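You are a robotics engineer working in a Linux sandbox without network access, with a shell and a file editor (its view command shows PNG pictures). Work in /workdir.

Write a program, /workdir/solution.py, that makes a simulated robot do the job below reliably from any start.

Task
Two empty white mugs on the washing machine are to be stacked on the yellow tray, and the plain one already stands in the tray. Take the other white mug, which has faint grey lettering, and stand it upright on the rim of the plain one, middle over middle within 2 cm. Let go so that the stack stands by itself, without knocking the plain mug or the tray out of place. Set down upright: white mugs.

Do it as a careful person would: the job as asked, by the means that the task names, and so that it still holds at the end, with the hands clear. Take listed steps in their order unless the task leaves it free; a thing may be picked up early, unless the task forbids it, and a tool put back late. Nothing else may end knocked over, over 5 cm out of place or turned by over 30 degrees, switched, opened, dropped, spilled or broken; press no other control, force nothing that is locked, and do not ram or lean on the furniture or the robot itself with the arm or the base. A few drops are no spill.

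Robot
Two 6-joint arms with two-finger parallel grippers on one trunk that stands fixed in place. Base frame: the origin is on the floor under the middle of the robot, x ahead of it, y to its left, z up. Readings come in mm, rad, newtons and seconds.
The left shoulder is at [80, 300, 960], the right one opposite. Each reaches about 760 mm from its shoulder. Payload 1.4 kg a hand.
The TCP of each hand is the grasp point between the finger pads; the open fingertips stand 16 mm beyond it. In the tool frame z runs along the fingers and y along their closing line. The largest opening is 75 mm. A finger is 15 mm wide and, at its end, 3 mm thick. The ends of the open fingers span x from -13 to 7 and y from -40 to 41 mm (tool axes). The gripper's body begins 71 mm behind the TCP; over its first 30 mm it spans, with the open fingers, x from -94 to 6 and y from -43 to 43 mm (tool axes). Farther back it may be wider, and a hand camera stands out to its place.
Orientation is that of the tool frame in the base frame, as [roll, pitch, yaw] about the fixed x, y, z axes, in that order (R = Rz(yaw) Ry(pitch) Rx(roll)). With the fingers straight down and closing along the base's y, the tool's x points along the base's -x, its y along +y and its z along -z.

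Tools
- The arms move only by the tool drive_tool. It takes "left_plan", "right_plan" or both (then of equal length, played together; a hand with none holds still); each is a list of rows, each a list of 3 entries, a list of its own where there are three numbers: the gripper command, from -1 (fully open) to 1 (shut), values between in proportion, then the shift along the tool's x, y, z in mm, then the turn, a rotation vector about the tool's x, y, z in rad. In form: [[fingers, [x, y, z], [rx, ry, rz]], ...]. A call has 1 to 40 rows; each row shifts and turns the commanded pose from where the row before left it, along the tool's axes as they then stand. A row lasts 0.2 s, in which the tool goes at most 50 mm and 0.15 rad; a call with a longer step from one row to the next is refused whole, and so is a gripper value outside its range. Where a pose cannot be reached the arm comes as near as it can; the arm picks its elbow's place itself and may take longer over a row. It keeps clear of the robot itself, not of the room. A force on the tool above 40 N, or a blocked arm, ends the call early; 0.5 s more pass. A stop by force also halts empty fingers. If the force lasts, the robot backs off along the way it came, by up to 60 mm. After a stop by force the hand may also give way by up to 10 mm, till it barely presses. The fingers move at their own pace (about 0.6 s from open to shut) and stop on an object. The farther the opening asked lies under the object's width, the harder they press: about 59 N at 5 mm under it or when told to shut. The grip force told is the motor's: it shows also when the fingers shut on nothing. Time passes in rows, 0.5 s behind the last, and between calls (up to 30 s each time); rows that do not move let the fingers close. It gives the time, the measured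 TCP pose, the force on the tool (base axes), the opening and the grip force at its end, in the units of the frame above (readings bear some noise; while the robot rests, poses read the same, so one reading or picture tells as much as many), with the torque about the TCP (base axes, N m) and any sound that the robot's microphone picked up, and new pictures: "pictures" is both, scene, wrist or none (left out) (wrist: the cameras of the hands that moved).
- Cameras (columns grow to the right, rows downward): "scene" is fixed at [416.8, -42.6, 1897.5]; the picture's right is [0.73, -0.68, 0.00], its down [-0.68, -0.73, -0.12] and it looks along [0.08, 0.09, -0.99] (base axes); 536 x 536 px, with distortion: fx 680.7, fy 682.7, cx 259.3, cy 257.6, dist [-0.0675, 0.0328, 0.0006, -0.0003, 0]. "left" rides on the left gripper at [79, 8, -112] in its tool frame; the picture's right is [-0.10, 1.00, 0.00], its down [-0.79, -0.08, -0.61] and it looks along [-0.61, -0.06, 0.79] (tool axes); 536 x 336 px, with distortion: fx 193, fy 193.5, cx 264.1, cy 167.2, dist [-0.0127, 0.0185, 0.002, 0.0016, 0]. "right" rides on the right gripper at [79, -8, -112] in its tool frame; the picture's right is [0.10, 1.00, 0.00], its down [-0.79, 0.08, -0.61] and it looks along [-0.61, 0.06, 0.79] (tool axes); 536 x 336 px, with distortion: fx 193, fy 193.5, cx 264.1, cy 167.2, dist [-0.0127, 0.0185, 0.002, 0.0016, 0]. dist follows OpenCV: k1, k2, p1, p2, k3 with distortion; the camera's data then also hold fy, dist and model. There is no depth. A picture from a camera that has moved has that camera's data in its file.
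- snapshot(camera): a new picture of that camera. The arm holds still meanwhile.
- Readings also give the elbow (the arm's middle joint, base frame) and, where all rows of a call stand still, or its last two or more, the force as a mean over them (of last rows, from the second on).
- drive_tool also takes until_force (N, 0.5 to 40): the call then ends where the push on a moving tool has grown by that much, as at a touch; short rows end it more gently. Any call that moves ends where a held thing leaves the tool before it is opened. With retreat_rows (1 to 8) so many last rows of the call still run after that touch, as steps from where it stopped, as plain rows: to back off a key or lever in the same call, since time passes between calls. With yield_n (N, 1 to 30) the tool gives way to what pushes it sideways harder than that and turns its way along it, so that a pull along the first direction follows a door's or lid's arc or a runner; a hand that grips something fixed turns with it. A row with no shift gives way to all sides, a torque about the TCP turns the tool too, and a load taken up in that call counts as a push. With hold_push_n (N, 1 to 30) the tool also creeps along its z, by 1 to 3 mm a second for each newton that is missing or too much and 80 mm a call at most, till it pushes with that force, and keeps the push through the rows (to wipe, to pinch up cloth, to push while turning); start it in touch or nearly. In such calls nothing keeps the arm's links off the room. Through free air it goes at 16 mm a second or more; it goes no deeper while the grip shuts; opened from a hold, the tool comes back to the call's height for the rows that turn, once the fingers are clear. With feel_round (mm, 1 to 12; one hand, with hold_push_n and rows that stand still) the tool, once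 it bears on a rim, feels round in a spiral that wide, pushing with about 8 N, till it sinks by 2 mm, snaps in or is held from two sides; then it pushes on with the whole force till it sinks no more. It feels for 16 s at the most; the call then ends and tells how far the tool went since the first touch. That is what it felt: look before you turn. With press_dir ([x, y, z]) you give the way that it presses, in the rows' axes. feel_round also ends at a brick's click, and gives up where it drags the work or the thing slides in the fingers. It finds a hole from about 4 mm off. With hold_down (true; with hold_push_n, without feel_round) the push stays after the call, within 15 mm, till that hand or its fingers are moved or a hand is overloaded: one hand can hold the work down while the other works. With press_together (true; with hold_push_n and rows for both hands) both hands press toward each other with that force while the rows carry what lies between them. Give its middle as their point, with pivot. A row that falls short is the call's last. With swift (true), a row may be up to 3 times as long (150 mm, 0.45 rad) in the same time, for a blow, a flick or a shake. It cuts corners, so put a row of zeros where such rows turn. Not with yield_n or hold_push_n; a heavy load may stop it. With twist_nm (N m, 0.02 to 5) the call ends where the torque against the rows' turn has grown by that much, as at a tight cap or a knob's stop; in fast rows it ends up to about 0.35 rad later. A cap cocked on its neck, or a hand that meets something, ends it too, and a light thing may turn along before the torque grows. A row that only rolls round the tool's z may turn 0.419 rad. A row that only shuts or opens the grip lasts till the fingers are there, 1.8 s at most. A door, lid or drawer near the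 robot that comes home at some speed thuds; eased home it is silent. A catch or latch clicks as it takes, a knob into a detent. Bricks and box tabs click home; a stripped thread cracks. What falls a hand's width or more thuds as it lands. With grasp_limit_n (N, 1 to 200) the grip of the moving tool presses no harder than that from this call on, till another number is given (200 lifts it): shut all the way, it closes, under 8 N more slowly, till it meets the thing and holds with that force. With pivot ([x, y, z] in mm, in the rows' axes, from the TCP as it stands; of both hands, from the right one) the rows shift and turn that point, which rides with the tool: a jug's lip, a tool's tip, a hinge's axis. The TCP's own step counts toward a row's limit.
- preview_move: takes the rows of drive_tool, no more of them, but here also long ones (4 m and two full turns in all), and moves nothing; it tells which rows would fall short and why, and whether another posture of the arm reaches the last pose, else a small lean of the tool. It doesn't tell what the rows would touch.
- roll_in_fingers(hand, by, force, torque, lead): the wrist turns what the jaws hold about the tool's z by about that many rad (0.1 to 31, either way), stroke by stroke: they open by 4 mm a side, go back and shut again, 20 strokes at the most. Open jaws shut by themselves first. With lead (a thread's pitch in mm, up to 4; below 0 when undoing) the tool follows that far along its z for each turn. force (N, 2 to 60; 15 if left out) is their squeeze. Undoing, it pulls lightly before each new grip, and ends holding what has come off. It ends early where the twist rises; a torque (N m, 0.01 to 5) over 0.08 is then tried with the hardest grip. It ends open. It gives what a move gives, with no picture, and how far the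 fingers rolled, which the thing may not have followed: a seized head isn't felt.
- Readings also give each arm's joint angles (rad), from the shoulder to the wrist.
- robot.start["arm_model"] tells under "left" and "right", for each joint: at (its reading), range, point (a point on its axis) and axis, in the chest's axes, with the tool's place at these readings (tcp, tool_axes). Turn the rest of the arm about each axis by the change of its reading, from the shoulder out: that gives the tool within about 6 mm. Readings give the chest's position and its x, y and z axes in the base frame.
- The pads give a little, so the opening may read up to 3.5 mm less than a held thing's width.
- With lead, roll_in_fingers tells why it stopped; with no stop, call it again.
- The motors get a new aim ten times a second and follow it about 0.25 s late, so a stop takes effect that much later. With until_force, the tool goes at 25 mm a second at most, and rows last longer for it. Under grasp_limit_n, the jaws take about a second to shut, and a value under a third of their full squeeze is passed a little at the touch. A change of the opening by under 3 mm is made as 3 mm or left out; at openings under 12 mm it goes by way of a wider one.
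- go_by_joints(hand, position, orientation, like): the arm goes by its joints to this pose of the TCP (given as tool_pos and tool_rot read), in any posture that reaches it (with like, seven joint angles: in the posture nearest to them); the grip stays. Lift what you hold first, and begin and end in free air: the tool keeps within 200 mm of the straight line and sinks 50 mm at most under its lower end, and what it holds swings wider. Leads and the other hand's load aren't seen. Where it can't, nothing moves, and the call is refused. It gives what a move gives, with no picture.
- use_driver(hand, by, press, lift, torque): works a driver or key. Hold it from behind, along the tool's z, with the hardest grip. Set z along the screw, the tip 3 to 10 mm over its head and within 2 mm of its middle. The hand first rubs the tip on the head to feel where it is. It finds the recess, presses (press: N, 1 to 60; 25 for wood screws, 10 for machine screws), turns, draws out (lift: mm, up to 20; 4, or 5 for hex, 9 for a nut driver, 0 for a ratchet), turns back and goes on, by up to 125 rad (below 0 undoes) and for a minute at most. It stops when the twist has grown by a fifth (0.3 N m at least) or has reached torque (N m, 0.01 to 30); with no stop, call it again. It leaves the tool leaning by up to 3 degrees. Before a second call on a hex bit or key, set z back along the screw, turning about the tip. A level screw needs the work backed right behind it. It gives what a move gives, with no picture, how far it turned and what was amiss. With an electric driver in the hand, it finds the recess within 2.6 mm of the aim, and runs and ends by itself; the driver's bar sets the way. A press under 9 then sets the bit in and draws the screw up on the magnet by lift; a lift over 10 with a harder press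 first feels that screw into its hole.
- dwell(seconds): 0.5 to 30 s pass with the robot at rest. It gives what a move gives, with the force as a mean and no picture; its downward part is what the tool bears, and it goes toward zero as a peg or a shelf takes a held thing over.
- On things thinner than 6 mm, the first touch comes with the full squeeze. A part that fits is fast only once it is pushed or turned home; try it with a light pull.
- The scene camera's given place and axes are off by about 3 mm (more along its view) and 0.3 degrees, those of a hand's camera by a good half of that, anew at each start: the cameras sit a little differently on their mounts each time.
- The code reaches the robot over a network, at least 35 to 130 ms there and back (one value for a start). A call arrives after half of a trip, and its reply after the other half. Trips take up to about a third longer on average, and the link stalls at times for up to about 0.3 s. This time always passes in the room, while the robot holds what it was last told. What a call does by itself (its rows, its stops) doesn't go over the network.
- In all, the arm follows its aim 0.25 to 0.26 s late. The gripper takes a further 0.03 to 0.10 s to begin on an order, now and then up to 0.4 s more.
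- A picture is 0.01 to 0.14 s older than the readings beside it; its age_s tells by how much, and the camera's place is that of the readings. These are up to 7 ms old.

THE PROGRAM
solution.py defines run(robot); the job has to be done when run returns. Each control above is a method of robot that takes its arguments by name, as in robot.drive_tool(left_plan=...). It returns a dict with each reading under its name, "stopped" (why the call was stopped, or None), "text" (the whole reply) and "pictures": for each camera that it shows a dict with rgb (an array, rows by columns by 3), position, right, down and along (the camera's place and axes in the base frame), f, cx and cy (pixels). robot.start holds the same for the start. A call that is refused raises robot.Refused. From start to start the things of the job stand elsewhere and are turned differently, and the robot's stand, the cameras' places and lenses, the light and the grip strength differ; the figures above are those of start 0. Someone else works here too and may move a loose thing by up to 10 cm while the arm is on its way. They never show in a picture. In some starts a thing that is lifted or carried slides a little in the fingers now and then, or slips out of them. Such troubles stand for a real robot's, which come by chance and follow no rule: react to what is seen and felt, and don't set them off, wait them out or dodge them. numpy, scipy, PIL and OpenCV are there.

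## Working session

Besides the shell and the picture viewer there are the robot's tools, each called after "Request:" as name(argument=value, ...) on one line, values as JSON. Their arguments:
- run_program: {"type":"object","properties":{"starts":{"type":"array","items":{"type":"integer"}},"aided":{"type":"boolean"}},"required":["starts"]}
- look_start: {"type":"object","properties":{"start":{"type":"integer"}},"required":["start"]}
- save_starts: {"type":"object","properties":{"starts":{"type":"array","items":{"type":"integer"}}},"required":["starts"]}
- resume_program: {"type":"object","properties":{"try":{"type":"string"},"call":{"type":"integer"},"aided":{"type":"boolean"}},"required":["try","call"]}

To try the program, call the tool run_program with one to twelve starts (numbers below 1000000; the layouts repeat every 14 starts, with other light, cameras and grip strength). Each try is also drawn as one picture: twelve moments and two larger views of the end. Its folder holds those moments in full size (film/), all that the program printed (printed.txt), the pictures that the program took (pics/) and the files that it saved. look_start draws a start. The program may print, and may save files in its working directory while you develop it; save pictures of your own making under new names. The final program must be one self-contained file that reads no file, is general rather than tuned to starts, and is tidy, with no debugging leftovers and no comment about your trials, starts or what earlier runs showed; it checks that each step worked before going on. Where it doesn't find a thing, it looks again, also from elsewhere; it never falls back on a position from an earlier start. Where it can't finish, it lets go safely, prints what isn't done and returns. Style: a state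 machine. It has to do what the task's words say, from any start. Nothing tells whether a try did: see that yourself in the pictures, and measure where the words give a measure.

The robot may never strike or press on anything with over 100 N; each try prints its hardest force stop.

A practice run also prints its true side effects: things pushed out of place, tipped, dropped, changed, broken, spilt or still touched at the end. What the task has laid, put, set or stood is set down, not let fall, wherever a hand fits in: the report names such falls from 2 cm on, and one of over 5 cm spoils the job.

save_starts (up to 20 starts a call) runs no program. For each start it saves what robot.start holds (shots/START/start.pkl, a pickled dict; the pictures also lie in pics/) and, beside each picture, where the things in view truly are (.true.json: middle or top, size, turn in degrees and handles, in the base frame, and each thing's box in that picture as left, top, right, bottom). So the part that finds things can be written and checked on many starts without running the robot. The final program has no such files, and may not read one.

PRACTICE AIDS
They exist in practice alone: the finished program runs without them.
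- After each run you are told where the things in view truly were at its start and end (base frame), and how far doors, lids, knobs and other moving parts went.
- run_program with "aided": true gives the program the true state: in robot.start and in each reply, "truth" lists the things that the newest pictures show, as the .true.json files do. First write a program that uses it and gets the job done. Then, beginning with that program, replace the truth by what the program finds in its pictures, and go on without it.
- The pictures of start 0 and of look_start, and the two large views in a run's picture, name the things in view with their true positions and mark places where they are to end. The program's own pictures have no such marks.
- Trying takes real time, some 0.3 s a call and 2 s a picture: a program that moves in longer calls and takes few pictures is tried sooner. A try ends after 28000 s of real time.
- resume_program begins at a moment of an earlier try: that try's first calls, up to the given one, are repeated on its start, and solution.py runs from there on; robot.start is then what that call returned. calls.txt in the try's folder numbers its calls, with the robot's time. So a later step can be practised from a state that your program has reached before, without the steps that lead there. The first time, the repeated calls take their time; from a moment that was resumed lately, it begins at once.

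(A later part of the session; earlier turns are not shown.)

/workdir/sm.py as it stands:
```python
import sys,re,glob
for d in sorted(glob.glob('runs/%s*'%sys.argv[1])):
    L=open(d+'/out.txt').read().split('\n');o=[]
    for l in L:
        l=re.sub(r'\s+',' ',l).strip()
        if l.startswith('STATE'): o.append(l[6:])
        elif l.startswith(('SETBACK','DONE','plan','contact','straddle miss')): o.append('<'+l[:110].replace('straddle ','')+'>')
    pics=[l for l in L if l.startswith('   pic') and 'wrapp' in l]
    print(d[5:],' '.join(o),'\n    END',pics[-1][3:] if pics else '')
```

```bash
cd /workdir && python3 sm.py 010_start8 && cat runs/010_start8/out.txt | cut -c1-220 | head -200
```

```text
010_start8 clear_view survey plan <plan handle 0 [551.1 83.6 951. ] left 1 [ 39. -29.1 -29.5]> approach straddle <miss [ 1.4 -7. -1.8] bias [ 9.7 26.3 -36.5] [-3.7 6.8]> <SETBACK the fingers did not come to lie about the mug's wall> withdraw survey plan <plan handle 0 [551.1 83.6 951. ] left 1 [ 39. -29.1 -29.5]> approach straddle <miss [ 0.3 -3.4 -4.8] bias [ 10.6 27.5 -37.3] [-4.1 7.6]> pinch lift <SETBACK the mug slid too far in the fingers as it was lifted> put_back align lower release <SETBACK the arm halted (stopped in row 1 (left hand): the force on the tool passed its limit at 40 N (the read> withdraw survey plan <plan handle 12 [551.1 83.6 951. ] left 1 [ 39. -19.7 -29.5]> approach straddle <miss [-0.4 -2. -1.4] bias [ 6.8 29.3 -38.1] [-4.8 8.5]> pinch lift <SETBACK the arm halted (stopped in row 8 (left hand): the held thing left the tool; the commanded pose is now > withdraw survey plan <plan handle 33 [551.1 83.6 951. ] left -1 [ 39. -46.4 -58.1]> approach <SETBACK the mug is no longer where it was seen> withdraw survey plan <plan handle 33 [551.1 83.6 951.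 ] left -1 [ 39. -46.4 -58.1]> approach <SETBACK the mug is no longer where it was seen> withdraw survey plan <plan handle 33 [551.1 83.6 951. ] left -1 [ 39. -46.4 -58.1]> approach <SETBACK the mug is no longer where it was seen> withdraw survey plan <plan handle 33 [551.1 83.6 951. ] left -1 [ 39. -46.4 -58.1]> approach <SETBACK the mug is no longer where it was seen> withdraw survey plan <plan handle 33 [551.1 83.6 951. ] left -1 [ 39. -46.4 -58.1]> approach <SETBACK the mug is no longer where it was seen> withdraw survey plan give_up 
    END pic 32 scene  wrapp [512 -121 850] yaw 29 tilt 0 plain [550 80 854] yaw 0 tilt 0
STATE clear_view
   mv l 1.8 [ 310.6  329.  1007.1] lag [-0.5  1.1 -2. ] [-0.2 -0.4  0. ] F [ 2.3 -0.6  3.7] w 74.9 slack 158  
   mv r 3.6 [ 312.2 -327.8 1005.4] lag [-1.9 -2.4 -0.3] [0.5 0.2 0. ] F [2.3 1.2 2.3] w 74.9 slack 158  
STATE survey
   pic 0 scene  wrapp [529 -137 850] yaw 0 tilt 0 plain [550 80 854] yaw 0 tilt 0
   survey [551.7  83.9 850. ] [ 530.8 -134.3  850. ]
STATE plan
   plan handle 0 [551.1  83.6 951. ] left 1 [ 39.  -29.1 -29.5]
STATE approach
   mv l 8.8 [ 513.9  -79.1 1006.1] lag [-0.  -1.8  3.6] [ 0.7 -0.5 -0.2] F [6.6 0.3 1.9] w 43.9 slack 40  
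   pic 1 left  wrapp [529 -137 850] yaw 0 tilt 0 plain [550 80 854] yaw 0 tilt 0
   fit hand [ 525.  -167.3  891.2] d [ -5.8 -33.   41.2] lean [-3.8  7.1] match 0.58 seen 1.00
STATE straddle
   mv l 10.9 [ 526.5 -112.6 1029.8] lag [ 1.  -2.9 -4.1] [-0.2  0.4  0. ] F [2.1 0.1 2.1] w 43.9 slack 34  
   mv l 12.1 [ 526.2 -114.  1025.8] lag [ 1.4 -2.8 -7.7] [-0.3  1.  -0. ] F [-5.5  0.8 -0.1] w 43.9 slack 33  
   pic 2 left  wrapp [529 -137 850] yaw 0 tilt 0 plain [550 80 854] yaw 0 tilt 0
   fit hand [ 523.1 -169.7  889.3] d [-1.9 -2.4 -1.9] lean [-4.   7.5] match 0.70 seen 0.75
   mv l 14.4 [ 534.4 -126.4  986.4] lag [ 0.5 -1.2 -9.8] [-0.2  0.6 -0.1] F [-0.9 -0.2  1.5] w 43.9 slack 38  
   pic 3 left  wrapp [529 -137 850] yaw 0 tilt 0 plain [550 80 854] yaw 0 tilt 0
   fit hand [ 522.4 -168.4  886.3] d [-0.6  1.2 -3. ] lean [-3.9  7.8] match 0.59 seen 0.82
   mv l 16.3 [ 535.1 -128.2  961.7] lag [ 0.9  2.1 -2.3] [-0.1 -0.   0.2] F [-9.8  0.1 -1.9] w 43.9 slack 44  
   mv l 17.4 [ 537.1 -126.1  962.6] lag [1.2 2.5 4.3] [ 0.1 -0.6  0.3] F [ 0.8 -1.4 -0.4] w 43.9 slack 44  
   mv l 18.6 [ 538.3 -126.1  965. ] lag [0.6 2.1 8.6] [ 0.1 -0.9  0.2] F [-1.  -0.8 -1. ] w 43.9 slack 43  
   mv l 19.6 [ 538.3 -125.8  966.7] lag [ 0.3  1.5 11.1] [-0.  -1.3 -0. ] F [ 6.5 -0.7  0.4] w 43.9 slack 43  
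   mv l 20.6 [ 538.  -126.5  968.3] lag [-0.3  1.6 12. ] [-0.1 -1.3 -0.2] F [ 6.3 -0.6 -0.6] w 43.9 slack 44  
   pic 4 left  wrapp [529 -137 850] yaw 0 tilt 0 plain [550 80 854] yaw 0 tilt 0
   fit hand [ 521.1 -160.6  886.6] d [-1.3  7.9  0.3] lean [-3.7  6.8] match 0.56 seen 0.85
   straddle miss [ 1.4 -7.  -1.8] bias [  9.7  26.3 -36.5] [-3.7  6.8]
SETBACK the fingers did not come to lie about the mug's wall
STATE withdraw
   mv l 23.4 [ 498.4  -97.3 1047.8] lag [-0.6 -2.1  9.8] [-0.2 -1.4 -0. ] F [ 9.2 -0.2  2.6] w 43.9 slack 51  
   mv l 27.0 [ 312.5  326.4 1015.3] lag [-2.7  1.7 -0.4] [-0.3  0.   0.2] F [ 2.5 -0.3  2.7] w 43.9 slack 154  
STATE survey
   pic 5 scene  wrapp [529 -137 850] yaw 0 tilt 0 plain [550 80 854] yaw 0 tilt 0
   survey [551.7  83.9 850. ] [ 530.8 -134.3  850. ]
STATE plan
   plan handle 0 [551.1  83.6 951. ] left 1 [ 39.  -29.1 -29.5]
STATE approach
   mv l 32.2 [511.8 -77.9 999.8] lag [ 0.2 -0.7 11.5] [ 0.3 -1.5 -0.2] F [8.4 0.7 2.2] w 43.9 slack 40  
   pic 6 left  wrapp [529 -137 850] yaw 0 tilt 0 plain [550 80 854] yaw 0 tilt 0
   fit hand [ 524.8 -167.9  892.1] d [ -6.  -33.6  42.1] lean [-4.1  7.4] match 0.54 seen 1.00
STATE straddle
   mv l 34.2 [ 525.7 -111.4 1040.1] lag [ 2.  -2.6 -5.8] [-0.1 -0.  -0.2] F [-7.8  1.1 -2.8] w 43.9 slack 36  
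   mv l 35.8 [ 527.  -114.9 1022.1] lag [ 0.6 -2.8 -5.1] [-0.2  0.3  0.1] F [-6.9  0.4 -1.2] w 43.9 slack 37  
   pic 7 left  wrapp [529 -137 850] yaw 0 tilt 0 plain [550 80 854] yaw 0 tilt 0
   fit hand [ 523.2 -168.8  889.4] d [-1.6 -0.9 -2.7] lean [-3.9  7.5] match 0.66 seen 0.75
   mv l 37.8 [ 535.5 -124.1  987.9] lag [-0.  -2.9 -8.6] [-0.3  0.8  0.3] F [-2.2  0.7  0.7] w 43.9 slack 41  
   pic 8 left  wrapp [529 -137 850] yaw 0 tilt 0 plain [550 80 854] yaw 0 tilt 0
   fit hand [ 520.6 -165.5  886.2] d [-2.6  3.3 -3.2] lean [-3.8  7.6] match 0.64 seen 0.80
   mv l 39.8 [ 534.7 -123.9  965.6] lag [ 0.5 -1.7 -5. ] [-0.2  0.2 -0. ] F [-0.5  0.7  1.3] w 43.9 slack 46  
   mv l 40.8 [ 535.4 -123.1  965.9] lag [ 1.  -1.6 -1.6] [ 0.  -0.3 -0.2] F [ 1.9 -0.5  1.3] w 43.9 slack 46  
   mv l 41.8 [ 536.6 -124.   965.4] lag [ 0.  -1.6  2.2] [ 0.1 -0.4 -0.4] F [-4.6  0.3 -0.5] w 43.9 slack 47  
   mv l 42.7 [ 536.2 -124.1  966.1] lag [-0.7 -1.3  5.3] [-0.1 -0.5 -0.3] F [ 1.3 -0.6  0.2] w 43.9 slack 47  
   mv l 43.7 [ 536.4 -123.3  966.4] lag [-1.1 -1.7  8.2] [-0.2 -0.8 -0.3] F [ 1.7  0.5 -0.7] w 43.9 slack 47  
   mv l 44.7 [ 535.3 -123.   965.6] lag [-0.4 -1.6 11.8] [-0.4 -1.3 -0.3] F [ 0.1 -0.  -1.6] w 43.9 slack 47  
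   pic 9 left  wrapp [529 -137 850] yaw 0 tilt 0 plain [550 80 854] yaw 0 tilt 0
   fit hand [ 520.2 -161.8  887.3] d [-0.3  3.7  1.1] lean [-4.1  7.6] match 0.53 seen 0.92
   straddle miss [ 0.3 -3.4 -4.8] bias [ 10.6  27.5 -37.3] [-4.1  7.6]
STATE pinch
   mv l 46.9 [ 534.7 -123.1  966.9] lag [-0.  -1.1 10.5] [-0.4 -1.3 -0.3] F [4.3 0.3 0.2] w 9.6 slack 47  
   pic 10 left  wrapp [527 -136 851] yaw -4 tilt 1 plain [550 80 854] yaw 0 tilt 0
   fit hand [ 518.7 -161.7  887.4] d [-0.9  0.2 -1.1] lean [-4.7  7.8] match 0.52 seen 0.89
   held [ -6.8 -35.   14.5] [-1.4  0.1] depth 14.6
STATE lift
   mv l 49.5 [ 531.7 -119.3 1027.5] lag [ 7.7 -2.  25.9] [-0.5 -4.5 -0.1] F [-2.2 -0.1 -3.8] w 5.9 slack 26  
   pic 11 left  wrapp [535 -142 912] yaw 4 tilt 15 plain [550 80 854] yaw 0 tilt 0
   fit hand [ 499.2 -146.1  942.2] d [-17.4  12.3  -6. ] lean [-2.   2.4] match 0.30 seen 0.75
   fit hand [ 515.  -161.2  982.5] d [-1.5 -2.7 34.4] lean [-18.1  19.1] match 0.32 seen 1.00
SETBACK the mug slid too far in the fingers as it was lifted
STATE put_back
   mv l 52.3 [ 536.8 -122.7  993.5] lag [ 8.4 -2.4 39.1] [-0.7 -6.1  0.1] F [ 7.3 -0.6 -1. ] w 5.9 slack 25  
STATE align
   pic 12 left  wrapp [535 -144 876] yaw 4 tilt 12 plain [550 80 854] yaw 0 tilt 0
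   fit hand [ 535.4 -170.7  923.1] d [ 17.1 -11.5   9.5] lean [-10.5   6.3] match 0.33 seen 1.00
   fit hand [ 539.7 -178.1  917.1] d [ 21.4 -18.9   3.5] lean [-13.9  14.2] match 0.53 seen 1.00
   held [ -1.6 -38.4  12. ] [-14.9   1.7] depth 10.9
   pic 13 scene  wrapp [535 -144 876] yaw 4 tilt 12 plain [550 80 854] yaw 0 tilt 0
   fit above [ 545.6 -146.1  879.8] d [-4.7  4.6 -0. ] lean [-10.4   6.2] match 0.56 seen 0.65
   off goal [ 14.8 -11.8  29.8] bias [  5.9  32.1 -37.3]
   mv l 55.6 [ 531.2 -120.4 1014.2] lag [ 4.9  0.3 14. ] [-0.8 -2.7  0.2] F [-11.9   0.6  -5.6] w 5.9 slack 6  
   pic 14 left  wrapp [509 -126 857] yaw 4 tilt 2 plain [550 80 854] yaw 0 tilt 0
   fit hand [ 528.5 -171.9  932.8] d [-0.8  1.8 -3.5] lean [-10.6  12.5] match 0.59 seen 1.00
   held [ -2.9 -37.3   8.7] [-14.8   1.6] depth 8.2
   pic 15 scene  wrapp [507 -124 858] yaw 4 tilt 2 plain [550 80 854] yaw 0 tilt 0
   fit above [ 543.5 -123.2  895.5] d [ 9.2 16.7 -0. ] lean [-6.7  6.1] match 0.28 seen 0.41
STATE lower
   mv l 58.2 [ 516.4 -105.   989.5] lag [ 7.9  1.  35.7] [-0.6 -5.4  0.4] F [12.2 -0.2  0.4] w 5.9 slack 6  
   lost 0.0 gap 18.9
   mv l 59.6 [ 527.8 -114.1 1002.8] lag [ 8.4  0.9 19.4] [-0.6 -3.9  0.3] F [-13.5  -0.3  -7.6] w 5.9 slack 6  
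   lost 16.3 gap 32.2
STATE release
   mv l 60.6 [ 525.8 -113.5  985.2] lag [10.3  1.8 37. ] [-0.5 -6.2  0.3] F [13.5  0.5  3.9] w 43.9 slack 6 stopped in row 1 (left hand): the force on the tool passed its limit at 40 N (the readings are from after the st
SETBACK the arm halted (stopped in row 1 (left hand): the force on the tool passed its limit at 40 N (the readings are from after the stop); the commanded pose is now the measured one)
STATE withdraw
   mv l 63.0 [ 477.6  -78.6 1083.7] lag [ -2.1  -1.8 -13.5] [0.  2.6 0.2] F [9.4 0.2 5.3] w 43.9 slack 13  ['stops so far: 1, the hardest at 40 N']
   mv l 66.3 [310.4 329.1 991.1] lag [-2.4 -0.8  0.5] [1.2 1.3 0.1] F [ 2.2 -0.5 -0.2] w 43.9 slack 163  ['stops so far: 1, the hardest at 40 N']
STATE survey
   pic 16 scene  wrapp [512 -132 850] yaw 10 tilt 0 plain [550 80 854] yaw 0 tilt 0
   survey [551.7  84.  850. ] [ 513.7 -129.6  850. ]
STATE plan
   plan handle 12 [551.1  83.6 951. ] left 1 [ 39.  -19.7 -29.5]
STATE approach
   mv l 71.5 [ 486.7  -78.9 1019.3] lag [-1.  -1.9 -7.1] [ 0.1  1.4 -0.4] F [5.  0.3 1.8] w 43.9 slack 43  ['stops so far: 1, the hardest at 40 N']
   pic 17 left  wrapp [512 -132 850] yaw 10 tilt 0 plain [550 80 854] yaw 0 tilt 0
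   fit hand [ 506.8 -167.2  889.4] d [ -6.9 -37.6  39.4] lean [-3.3  7.4] match 0.57 seen 0.95
STATE straddle
   mv l 73.4 [ 501.9 -108.1 1029.4] lag [  3.1  -3.7 -17.2] [-0.3  2.  -0.1] F [-7.6  1.2 -2.4] w 43.9 slack 40  ['stops so far: 1, the hardest at 40 N']
   mv l 74.7 [ 504.7 -113.2 1020. ] lag [  1.7  -3.6 -17.9] [-0.3  2.2 -0.2] F [-7.4  1.6 -2.2] w 43.9 slack 38  ['stops so far: 1, the hardest at 40 N']
   pic 18 left  wrapp [512 -132 850] yaw 10 tilt 0 plain [550 80 854] yaw 0 tilt 0
   fit hand [ 504.5 -166.9  887.3] d [-2.3  0.3 -2.1] lean [-3.4  7.8] match 0.63 seen 0.75
   mv l 76.8 [ 513.5 -122.3  988.1] lag [ -2.1  -2.4 -24.8] [-0.5  2.5 -0.3] F [ 0.6 -0.1  2.1] w 43.9 slack 47  ['stops so far: 1, the hardest at 40 N']
   mv l 78.0 [ 511.1 -119.3  968.7] lag [ -2.   -1.8 -12.2] [-0.3  1.3 -0.3] F [ 2.  -0.6  1.1] w 43.9 slack 52  ['stops so far: 1, the hardest at 40 N']
   mv l 79.4 [ 511.5 -119.4  972.3] lag [-2.3 -1.3 -3.2] [-0.4  0.7 -0.1] F [ 7.4 -1.9  1.2] w 43.9 slack 52  ['stops so far: 1, the hardest at 40 N']
   mv l 80.6 [ 511.  -118.4  977.6] lag [-1.5 -1.3  0.5] [-0.4  0.4 -0.2] F [ 3.  -0.3 -1.6] w 43.9 slack 51  ['stops so far: 1, the hardest at 40 N']
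   pic 19 left  wrapp [512 -132 850] yaw 10 tilt 0 plain [550 80 854] yaw 0 tilt 0
   fit hand [ 505.7 -160.3  887. ] d [ 1.2  6.6 -0.3] lean [-4.  8.] match 0.56 seen 0.87
   mv l 82.1 [ 514.7 -116.9  974.5] lag [-2.5  1.  -5.1] [-0.1  0.6 -0.2] F [ 8.1 -1.6  0.6] w 43.9 slack 58  ['stops so far: 1, the hardest at 40 N']
   mv l 83.3 [ 515.1 -114.6  968.5] lag [-2.2  1.4 -4.7] [ 0.3  0.8 -0.3] F [ 6.4 -1.5  1.7] w 43.9 slack 60  ['stops so far: 1, the hardest at 40 N']
   pic 20 left  wrapp [512 -132 850] yaw 10 tilt 0 plain [550 80 854] yaw 0 tilt 0
   fit hand [ 506.9 -159.   888.2] d [1.2 1.3 1.2] lean [-4.8  8.5] match 0.54 seen 0.89
   straddle miss [-0.4 -2.  -1.4] bias [  6.8  29.3 -38.1] [-4.8  8.5]
STATE pinch
   mv l 85.6 [ 515.4 -113.5  968.6] lag [-1.7  0.4 -4.8] [-0.1  0.7  0.1] F [ 4.2 -0.2 -0.3] w 8.6 slack 60  ['stops so far: 1, the hardest at 40 N']
   pic 21 left  wrapp [512 -132 851] yaw 11 tilt 0 plain [550 80 854] yaw 0 tilt 0
   fit hand [ 505.7 -157.7  887.4] d [-1.5 -0.5 -0.5] lean [-4.1  8.1] match 0.50 seen 0.87
   held [ -3.8 -35.7  11.2] [-0.2  0. ] depth 11.3
STATE lift
   mv l 88.4 [ 518.1 -113.6 1044.1] lag [-0.8 -1.4 -4.3] [-0.2  1.1  0.1] F [-1.3  0.8 -0.7] w 0.0 slack 40 stopped in row 8 (left hand): the held thing left the tool; the commanded pose is now the measured one ['stops s
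SETBACK the arm halted (stopped in row 8 (left hand): the held thing left the tool; the commanded pose is now the measured one)
STATE withdraw
   mv l 90.0 [ 474.9  -92.  1040.7] lag [-1.2 -1.7  5.7] [-0.1 -1.   0.2] F [ 5.3 -0.5  1.6] w 0.0 slack 80  ['stops so far: 1, the hardest at 40 N']
   mv l 93.4 [ 309.2  328.1 1009. ] lag [-0.2  0.1  1.8] [-0.1  0.4  0.1] F [ 3.2 -0.7  2.1] w 44.6 slack 157  ['stops so far: 1, the hardest at 40 N']
STATE survey
   pic 22 scene  wrapp [512 -121 850] yaw 29 tilt 0 plain [550 80 854] yaw 0 tilt 0
   survey [551.7  83.9 850. ] [ 514.4 -118.3  850. ]
STATE plan
   plan handle 33 [551.1  83.6 951. ] left -1 [ 39.  -46.4 -58.1]
STATE approach
   mv l 98.4 [ 463.4 -112.2 1017.5] lag [-2.3 -4.4 -4. ] [-0.   0.4 -1. ] F [ 3.  -0.5  2.1] w 44.6 slack 53  ['stops so far: 1, the hardest at 40 N']
   pic 23 left  wrapp [512 -121 850] yaw 29 tilt 0 plain [550 80 854] yaw 0 tilt 0
   fit hand [ 499.5 -151.5  876.9] d [-14.8 -33.2  26.9] lean [5.2 1.2] match 0.34 seen 0.86
   fit hand [ 518.6 -163.6  870.7] d [  4.2 -45.3  20.7] lean [ 2.3 -0.5] match 0.34 seen 0.98
SETBACK the mug is no longer where it was seen
STATE withdraw
   mv l 103.9 [ 307.6  322.8 1001.5] lag [ 0.8  2.5 -0.4] [ 0.1 -0.   0.2] F [ 1.3 -0.2  0.5] w 44.6 slack 162  ['stops so far: 1, the hardest at 40 N']
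STATE survey
   pic 24 scene  wrapp [512 -121 850] yaw 29 tilt 0 plain [550 80 854] yaw 0 tilt 0
   survey [551.7  83.9 850. ] [ 514.4 -118.3  850. ]
STATE plan
   plan handle 33 [551.1  83.6 951. ] left -1 [ 39.  -46.4 -58.1]
STATE approach
   mv l 108.9 [ 464.4 -110.  1015.6] lag [-0.4 -4.2 -4.3] [ 0.1  0.2 -0.9] F [ 5.7 -0.2  3.2] w 44.6 slack 55  ['stops so far: 1, the hardest at 40 N']
   pic 25 left  wrapp [512 -121 850] yaw 29 tilt 0 plain [550 80 854] yaw 0 tilt 0
   fit hand [ 509.7 -156.8  876.9] d [ -4.7 -38.5  26.9] lean [1.6 1.7] match 0.27 seen 0.93
   fit hand [ 516.7 -162.7  872. ] d [  2.3 -44.4  21.9] lean [ 2.5 -0.3] match 0.32 seen 1.00
SETBACK the mug is no longer where it was seen
STATE withdraw
   mv l 114.4 [ 312.5  324.5 1000.1] lag [-2.3  1.5  0.7] [0.1 0.1 0.1] F [ 1.7 -1.3  1.5] w 44.6 slack 161  ['stops so far: 1, the hardest at 40 N']
STATE survey
   pic 26 scene  wrapp [512 -121 850] yaw 29 tilt 0 plain [550 80 854] yaw 0 tilt 0
   survey [551.7  83.9 850. ] [ 514.4 -118.3  850. ]
STATE plan
   plan handle 33 [551.1  83.6 951. ] left -1 [ 39.  -46.4 -58.1]
STATE approach
   mv l 119.3 [ 457.5 -110.7 1015.2] lag [ 0.8  0.2 -2.8] [ 0.1 -0.  -0.5] F [-3.2  0.  -1.1] w 44.6 slack 56  ['stops so far: 1, the hardest at 40 N']
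   pic 27 left  wrapp [512 -121 850] yaw 29 tilt 0 plain [550 80 854] yaw 0 tilt 0
   fit hand [ 502.7 -151.8  882.5] d [-11.6 -33.5  32.5] lean [0.6 3.7] match 0.32 seen 0.96
   fit hand [ 504.5 -154.3  883.3] d [ -9.9 -36.   33.3] lean [-0.4  4.9] match 0.37 seen 1.00
SETBACK the mug is no longer where it was seen
STATE withdraw
   mv l 124.8 [ 312.7  331.1 1001.8] lag [-2.  -0.6  0.5] [ 0.1 -0.   0.1] F [ 2.3 -0.3  0.4] w 44.6 slack 160  ['stops so far: 1, the hardest at 40 N']
STATE survey
   pic 28 scene  wrapp [512 -121 850] yaw 29 tilt 0 plain [550 80 854] yaw 0 tilt 0
   survey [551.7  83.9 850. ] [ 514.4 -118.3  850. ]
STATE plan
   plan handle 33 [551.1  83.6 951. ] left -1 [ 39.  -46.4 -58.1]
STATE approach
   mv l 129.8 [ 456.9 -112.5 1011.5] lag [ 0.2 -0.2  0.7] [ 0.1 -0.3 -0.4] F [ 1.8 -0.4  0.6] w 44.6 slack 57  ['stops so far: 1, the hardest at 40 N']
   pic 29 left  wrapp [512 -121 850] yaw 29 tilt 0 plain [550 80 854] yaw 0 tilt 0
   fit hand [ 508.9 -157.4  879.5] d [ -5.4 -39.1  29.5] lean [0.6 3.2] match 0.31 seen 1.00
   fit hand [ 501.7 -152.3  879.8] d [-12.7 -33.9  29.8] lean [2.9 3.2] match 0.31 seen 0.98
SETBACK the mug is no longer where it was seen
STATE withdraw
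   mv l 135.5 [ 311.7  329.1 1005.2] lag [-1.4  0.9  0.6] [-0.1 -0.2  0.1] F [-1.8 -0.7 -1.2] w 44.6 slack 158  ['stops so far: 1, the hardest at 40 N']
STATE survey
   pic 30 scene  wrapp [512 -121 850] yaw 29 tilt 0 plain [550 80 854] yaw 0 tilt 0
   survey [551.7  83.9 850. ] [ 514.4 -118.3  850. ]
STATE plan
   plan handle 33 [551.1  83.6 951. ] left -1 [ 39.  -46.4 -58.1]
STATE approach
   mv l 140.6 [ 461.  -111.4 1014.5] lag [-1.3 -2.4 -2.2] [ 0.2 -0.1 -0.6] F [ 2.8 -0.3  2.8] w 44.6 slack 57  ['stops so far: 1, the hardest at 40 N']
   pic 31 left  wrapp [512 -121 850] yaw 29 tilt 0 plain [550 80 854] yaw 0 tilt 0
   fit hand [ 514.2 -160.3  873.9] d [ -0.1 -42.   23.9] lean [2.4 0. ] match 0.33 seen 1.00
   fit hand [ 514.3 -160.3  873.9] d [ -0.1 -42.   23.9] lean [2.3 0. ] match 0.32 seen 1.00
SETBACK the mug is no longer where it was seen
STATE withdraw
   mv l 146.1 [ 311.5  326.  1005. ] lag [-2.3  1.7 -2.1] [0.  0.2 0.2] F [3.7 0.  1.4] w 44.6 slack 161  ['stops so far: 1, the hardest at 40 N']
STATE survey
   pic 32 scene  wrapp [512 -121 850] yaw 29 tilt 0 plain [550 80 854] yaw 0 tilt 0
   survey [551.7  83.9 850. ] [ 514.4 -118.3  850. ]
```

```bash
cd /workdir && cat p1_head.py p4_arm.py p5_plan.py
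```

```text
"""Stack the lettered white mug on the plain one that stands in the yellow tray.

A mug is wider than the jaws open, so it is pinched by its wall, with the hand
slanted as steeply as the arm's reach allows. Mugs are found by fitting their
outline to the pictures. Lengths are in mm, angles in rad, places in the base frame.
"""
from collections import namedtuple
from itertools import product

import cv2
import numpy as np
from scipy.spatial.transform import Rotation

UP = np.array([0.0, 0.0, 1.0])
DEG = np.pi / 180

# The things of the job.
WORKTOP_Z = 850.0
TRAY_FLOOR_Z = 854.0
TRAY_EDGE_Z = 880.0
MUG_HEIGHT = 97.0
MUG_RADIUS = 40.3
MUG_BORE = 36.0
MUG_FLOOR = 7.0
HANDLE_REACH = 74.0
STACK_Z = TRAY_FLOOR_Z + MUG_HEIGHT


# ---------------------------------------------------------------- geometry

def unit(v):
    return v / np.linalg.norm(v, axis=-1, keepdims=True)


def turn(rotvec):
    return Rotation.from_rotvec(rotvec).as_matrix()


def rotvec(matrix):
    return Rotation.from_matrix(matrix).as_rotvec()


def turn_between(a, b):
    """The smallest rotation that takes direction a to direction b."""
    a, b = unit(a), unit(b)
    normal = np.cross(a, b)
    sine = np.linalg.norm(normal)
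    return turn(normal * np.arctan2(sine, a @ b) / max(sine, 1e-12))


def heading(azimuth):
    return np.array([np.cos(azimuth), np.sin(azimuth), 0.0])


def circle(count):
    return np.array([heading(2 * np.pi * i / count) for i in range(count)])


def box(x, y, z):
    return np.array(list(product(x, y, z)), float)


def azimuth_of(v):
    return np.arctan2(v[1], v[0])


def wrap(angle):
    return (angle + np.pi) % (2 * np.pi) - np.pi


def apart(a, b):
    """Level distance between places."""
    return np.linalg.norm((np.asarray(a) - b)[..., :2], axis=-1)


class Pose(namedtuple("Pose", "place axes")):
    """A frame: its origin, and its axes as columns."""

    def shifted(self, by):
        return Pose(self.place + by, self.axes)

    def outward(self, points):
        return points @ self.axes.T + self.place

    def then(self, other):
        return Pose(self.outward(other.place), self.axes @ other.axes)

    def inverse(self):
        return Pose(-self.axes.T @ self.place, self.axes.T)


class Mug(namedtuple("Mug", "foot axis")):
    """A mug's pose: the middle of its underside, and its axis."""

    @property
    def rim(self):
        return self.foot + MUG_HEIGHT * self.axis

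    @property
    def tilt(self):
        return np.arccos(np.clip(self.axis[2], -1, 1))

    def carried(self, pose):
        return Mug(pose.outward(self.foot), pose.axes @ self.axis)

    def cross_axes(self):
        first = unit(np.cross(self.axis, np.eye(3)[np.argmin(np.abs(self.axis))]))
        return np.array([first, np.cross(self.axis, first)])

    def nudged(self, shift, lean):
        return Mug(self.foot + shift, unit(self.axis + lean))


def upright(place, z):
    return Mug(np.array([place[0], place[1], z], float), UP)



# -------------------------------------------------------------------- arms

class Halted(Exception):
    """A move ended early or was refused."""


def slanted(azimuth, pitch):
    """Tool axes that point along azimuth, pitch below level, and close on a level line."""
    along = np.cos(pitch) * heading(azimuth) - np.sin(pitch) * UP
    closing = heading(azimuth + np.pi / 2)
    return np.c_[np.cross(closing, along), closing, along]


class Arm:
    """One arm. Its joints are soft, so the aim that it is sent differs from the pose that it reads."""

    MAX_OPENING = 75.0

    def __init__(self, robot, side):
        self.robot, self.side = robot, side
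        self.read(robot.start)
        self.aim = self.pose
        self.opening = self.MAX_OPENING

        model = robot.start["arm_model"][side]
        chest = np.array(robot.start["chest position"], float)
        base, shoulder, _, elbow, wrist, _, roll = np.array(model["point"], float) + chest
        tool = Pose(np.array(model["tcp"], float) + chest, np.array(model["tool_axes"], float).T)
        self.base = np.array([base[0], base[1], shoulder[2]])
        self.shoulder_out = apart(shoulder, base)
        self.upper, self.fore = np.linalg.norm(elbow - shoulder), np.linalg.norm(wrist - elbow)
        self.knuckle = tool.inverse().outward(np.array(model["point"][5]) + chest)
        self.knuckle[:2] = tool.inverse().outward(roll)[:2]
        self.wrist_link = np.linalg.norm(tool.outward(self.knuckle) - wrist)
        self.camera = tool.inverse().outward(np.array(robot.start["pictures"][side]["position"], float))
        self.rest = Pose(self.base + np.array([250.0, 0.1 * self.base[1], 45.0]), slanted(0.0, 75 * DEG))

    def read(self, reply):
        axes = Rotation.from_euler("xyz", reply[self.side + "_tool_rot"]).as_matrix()
        self.pose = Pose(np.array(reply[self.side + "_tool_pos"], float), axes)
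        self.width = reply[self.side + "_grip_width"]

    @property
    def droop(self):
        """By how much the hand points lower than it is aimed: this grows with its load."""
        return rotvec(self.pose.axes @ self.aim.axes.T) @ heading(azimuth_of(self.pose.place - self.base) + np.pi / 2)

    def joints(self, pose):
        """Where the shoulder, wrist and knuckle lie with the tool at pose."""
        knuckle = pose.outward(self.knuckle)
        out = heading(azimuth_of(knuckle - self.base))
        along = pose.axes[:, 2]
        link = unit((along @ out) * out + along[2] * UP)
        return self.base + self.shoulder_out * out, knuckle - self.wrist_link * link, knuckle

    def slack(self, pose):
        """How far the arm is from being stretched straight at pose."""
        shoulder, wrist, _ = self.joints(pose)
        return self.upper + self.fore - np.linalg.norm(wrist - shoulder)

    def within_reach(self, pose, slack=12.0):
        """The pose, drawn level toward the shoulder as far as reach demands."""
        inward = -heading(azimuth_of(pose.place - self.base))
        for _ in range(100):
            if self.slack(pose) >= slack:
                break
            pose = pose.shifted(3 * inward)
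        return pose

    def solids(self, pose, width):
        """Convex bodies that enclose the fingers, the hand and the arm with the tool at pose."""
        half = width / 2
        ball = box((-1, 1), (-1, 1), (-1, 1))
        tool = [np.r_[box((-14, 9), (-half - 8, half + 8), (20,)), box((-55, 9), (-half - 34, half + 34), (-62,))],
                box((-96, 10), (-50, 50), (-60, -105)),
                box((-85, 0), (-42, 42), (-100, -205)),
                np.r_[self.camera + 20 * ball, self.knuckle + 20 * ball]]
        shoulder, wrist, knuckle = self.joints(pose)
        span = np.linalg.norm(wrist - shoulder)
        line = (wrist - shoulder) / span
        foot = min((self.upper ** 2 - self.fore ** 2 + span ** 2) / (2 * span), self.upper)
        elbow = shoulder + foot * line + np.sqrt(self.upper ** 2 - foot ** 2) * unit(UP - line[2] * line)
        limbs = [np.r_[a + 31 * ball, b + 31 * ball] for a, b in ((knuckle, wrist), (wrist, elbow))]
        return [pose.outward(solid) for solid in tool] + limbs

    def drive(self, *aims, pace=30.0, pause=1):
        """Send the aim through these poses, pace mm a row at most."""
        fingers = 1 - 2 * self.opening / self.MAX_OPENING
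        rows, here = [], self.aim
        for aim in aims:
            shift, twist = aim.place - here.place, rotvec(here.axes.T @ aim.axes)
            count = int(np.ceil(max(np.linalg.norm(shift) / pace, np.linalg.norm(twist) / (0.0035 * pace), 1)))
            for i in range(count):
                axes = here.axes @ turn(twist * i / count)
                rows.append([fingers, (axes.T @ shift / count).tolist(), (twist / count).tolist()])
            here = aim
        rows += [[fingers, [0, 0, 0], [0, 0, 0]]] * pause
        for first in range(0, len(rows), 40):
            try:
                reply = self.robot.drive_tool(**{self.side + "_plan": rows[first:first + 40]})
            except self.robot.Refused as refusal:
                raise Halted(str(refusal)) from refusal
            self.read(reply)
            dbg_move(self, reply, here)
            if reply["stopped"] or "out of reach" in reply["text"]:
                self.aim = self.pose
                raise Halted(reply["stopped"] or "out of reach")
        self.aim = here

    def aim_for(self, pose):
        """The aim that brings the tool to pose if it trails the aim as it does now."""
        swing = turn(wrap(azimuth_of(pose.place - self.base) - azimuth_of(self.pose.place - self.base)) * UP)
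        lag = swing @ self.aim.axes @ self.pose.axes.T @ swing.T
        return self.within_reach(Pose(pose.place + swing @ (self.aim.place - self.pose.place), lag @ pose.axes), 3.0)

    def move(self, *poses, pace=30.0):
        self.drive(*[self.aim_for(pose) for pose in poses], pace=pace)

    def settle(self, pose, tolerance=1.5):
        """Work the tool through the joints' friction till it reads close to pose."""
        for _ in range(5):
            if np.linalg.norm(self.pose.place - pose.place) < tolerance:
                return
            self.move(pose, pace=5)

    def set_opening(self, opening):
        self.opening = opening
        self.drive(pause=4)


# ---------------------------------------------------------------- planning

# side +1: the hand is left of the mug; pick and place are the hand's azimuths.
Grip = namedtuple("Grip", "arm side pitch pick place cost")
PITCHES = np.array([56, 50, 46, 42, 39, 36, 33, 30]) * DEG
PINCH_CHORD = 41.0  # a finger that spans more of the round wall wedges the mug out
PINCH_OPENING = 44.0
CLEARANCE = 30.0
SPARE_PITCH = 7 * DEG  # reach kept in hand for righting a mug that has slid


def pinch_pose(mug, azimuth, side, pitch):
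    """The tool's pose for pinching a mug's wall where the wall runs along azimuth."""
    ahead = 16 * np.cos(pitch) + 7.5 * np.sin(pitch)
    depth = min((PINCH_CHORD - ahead - 7 / np.sin(pitch)) * np.tan(pitch), 20.0)
    behind = depth / np.tan(pitch) + 7 / np.sin(pitch)
    place = (0.5 * (behind - ahead) * heading(azimuth) - depth * UP
             + side * 0.5 * (MUG_RADIUS + MUG_BORE - 2) * heading(azimuth + np.pi / 2))
    return Pose(mug.rim, turn_between(UP, mug.axis)).then(Pose(place, slanted(azimuth, pitch)))


def pinch_azimuths(arm, mug, side, pitch, spare, plain):
    """The azimuths from which the arm reaches a mug clear of the plain one, each with its skew from the arm."""
    straight = azimuth_of(mug.foot - arm.base) + side * MUG_RADIUS / apart(mug.foot, arm.base)
    for skew in np.array([0, -10, 10, -20, 20, -30, 30]) * DEG:
        pose = pinch_pose(mug, straight + skew, side, pitch)
        steeper = pinch_pose(mug, straight + skew, side, pitch + spare)
        parts = np.array([pose.place, pose.outward(arm.camera)])
        clear = (parts[:, 2] > STACK_Z + 40) | (apart(parts, plain.foot) > HANDLE_REACH + 20)
        if clear.all() and arm.slack(steeper.shifted((CLEARANCE + 5) * UP)) >= 12:
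            yield straight + skew, abs(skew)


def choose_grip(arms, scene, mug, handle, goal, plain, turned, spare):
    """The best way to take the mug to goal with one hand, or None.

    Steep pinches hold best. Beyond that, the scene camera should see the mug at goal,
    and the mug should end turned about as it was at first (it is turned by `turned` now).
    """
    over_goal = upright(goal.foot, goal.foot[2] + CLEARANCE)
    pixels = draw(scene, over_goal, outline(over_goal, scene.eye))[0]
    grips = []
    for arm, side, pitch in product(arms, (1, -1), PITCHES):
        picks = [(azimuth, skew) for azimuth, skew in pinch_azimuths(arm, mug, side, pitch, 0, plain)
                 if abs(wrap(azimuth + side * np.pi / 2 - handle)) > 52 * DEG]
        if not picks:
            continue
        for place, place_skew in pinch_azimuths(arm, goal, side, pitch, spare, plain):
            seen = scene.without(arm.solids(pinch_pose(over_goal, place, side, pitch), 7)).shows(pixels).mean()
            for pick, pick_skew in picks:
                twist = max(abs(wrap(turned + place - pick)) - 25 * DEG, 0)
                cost = (-pitch + 0.08 * (pick_skew + place_skew) + 0.15 * twist) / DEG + 60 * max(0.55 - seen, 0)
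                grips.append(Grip(arm, side, pitch, pick, place, cost))
    return min(grips, key=lambda grip: grip.cost, default=None)


def free_spots(scene, mug, handle, plain):
    """Places on bare worktop to which the mug can go on a straight way toward the tray's middle or near side."""
    tone = tone_against(scene, mug)
    footprint = np.r_[(MUG_RADIUS + 26) * circle(24), (HANDLE_REACH + 12) * heading(handle) + 10 * circle(4)]
    for toward in (plain.foot, plain.foot - np.array([80.0, 0, 0])):
        for distance in np.arange(40, apart(mug.foot, toward), 20):
            spot = upright(mug.foot + distance * heading(azimuth_of(toward - mug.foot)), WORKTOP_Z)
            points = np.r_[spot.foot + footprint, spot.foot + footprint[:24] + (TRAY_EDGE_Z - WORKTOP_Z) * UP]
            colours = scene.sample(tone, scene.project(points))
            if np.any(np.ptp(colours, axis=1) > 0.3 * colours.mean(axis=1) + 0.05):
                break
            yield spot


def plan_move(arms, scene, mug, handle, plain, turned):
    """The next goal for the mug and the grip for it (None if there is none).

    The goal is the plain mug's rim, or a place on the worktop from which that is better reached.
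    """
    stack = upright(plain.foot, STACK_Z)
    direct = choose_grip(arms, scene, mug, handle, stack, plain, turned, SPARE_PITCH)
    if direct and direct.pitch > 35 * DEG:
        return stack, direct
    onward = [(choose_grip(arms, scene, spot, handle, stack, plain, turned, SPARE_PITCH), spot)
              for spot in free_spots(scene, mug, handle, plain)]
    better = [(grip.cost, spot) for grip, spot in onward if grip and (not direct or grip.cost < direct.cost - 4)]
    for _, spot in sorted(better, key=lambda entry: entry[0]):
        grip = choose_grip(arms, scene, mug, handle, spot, plain, turned, 0)
        if grip:
            return spot, grip
    return stack, direct or choose_grip(arms, scene, mug, handle, stack, plain, turned, 0)
```

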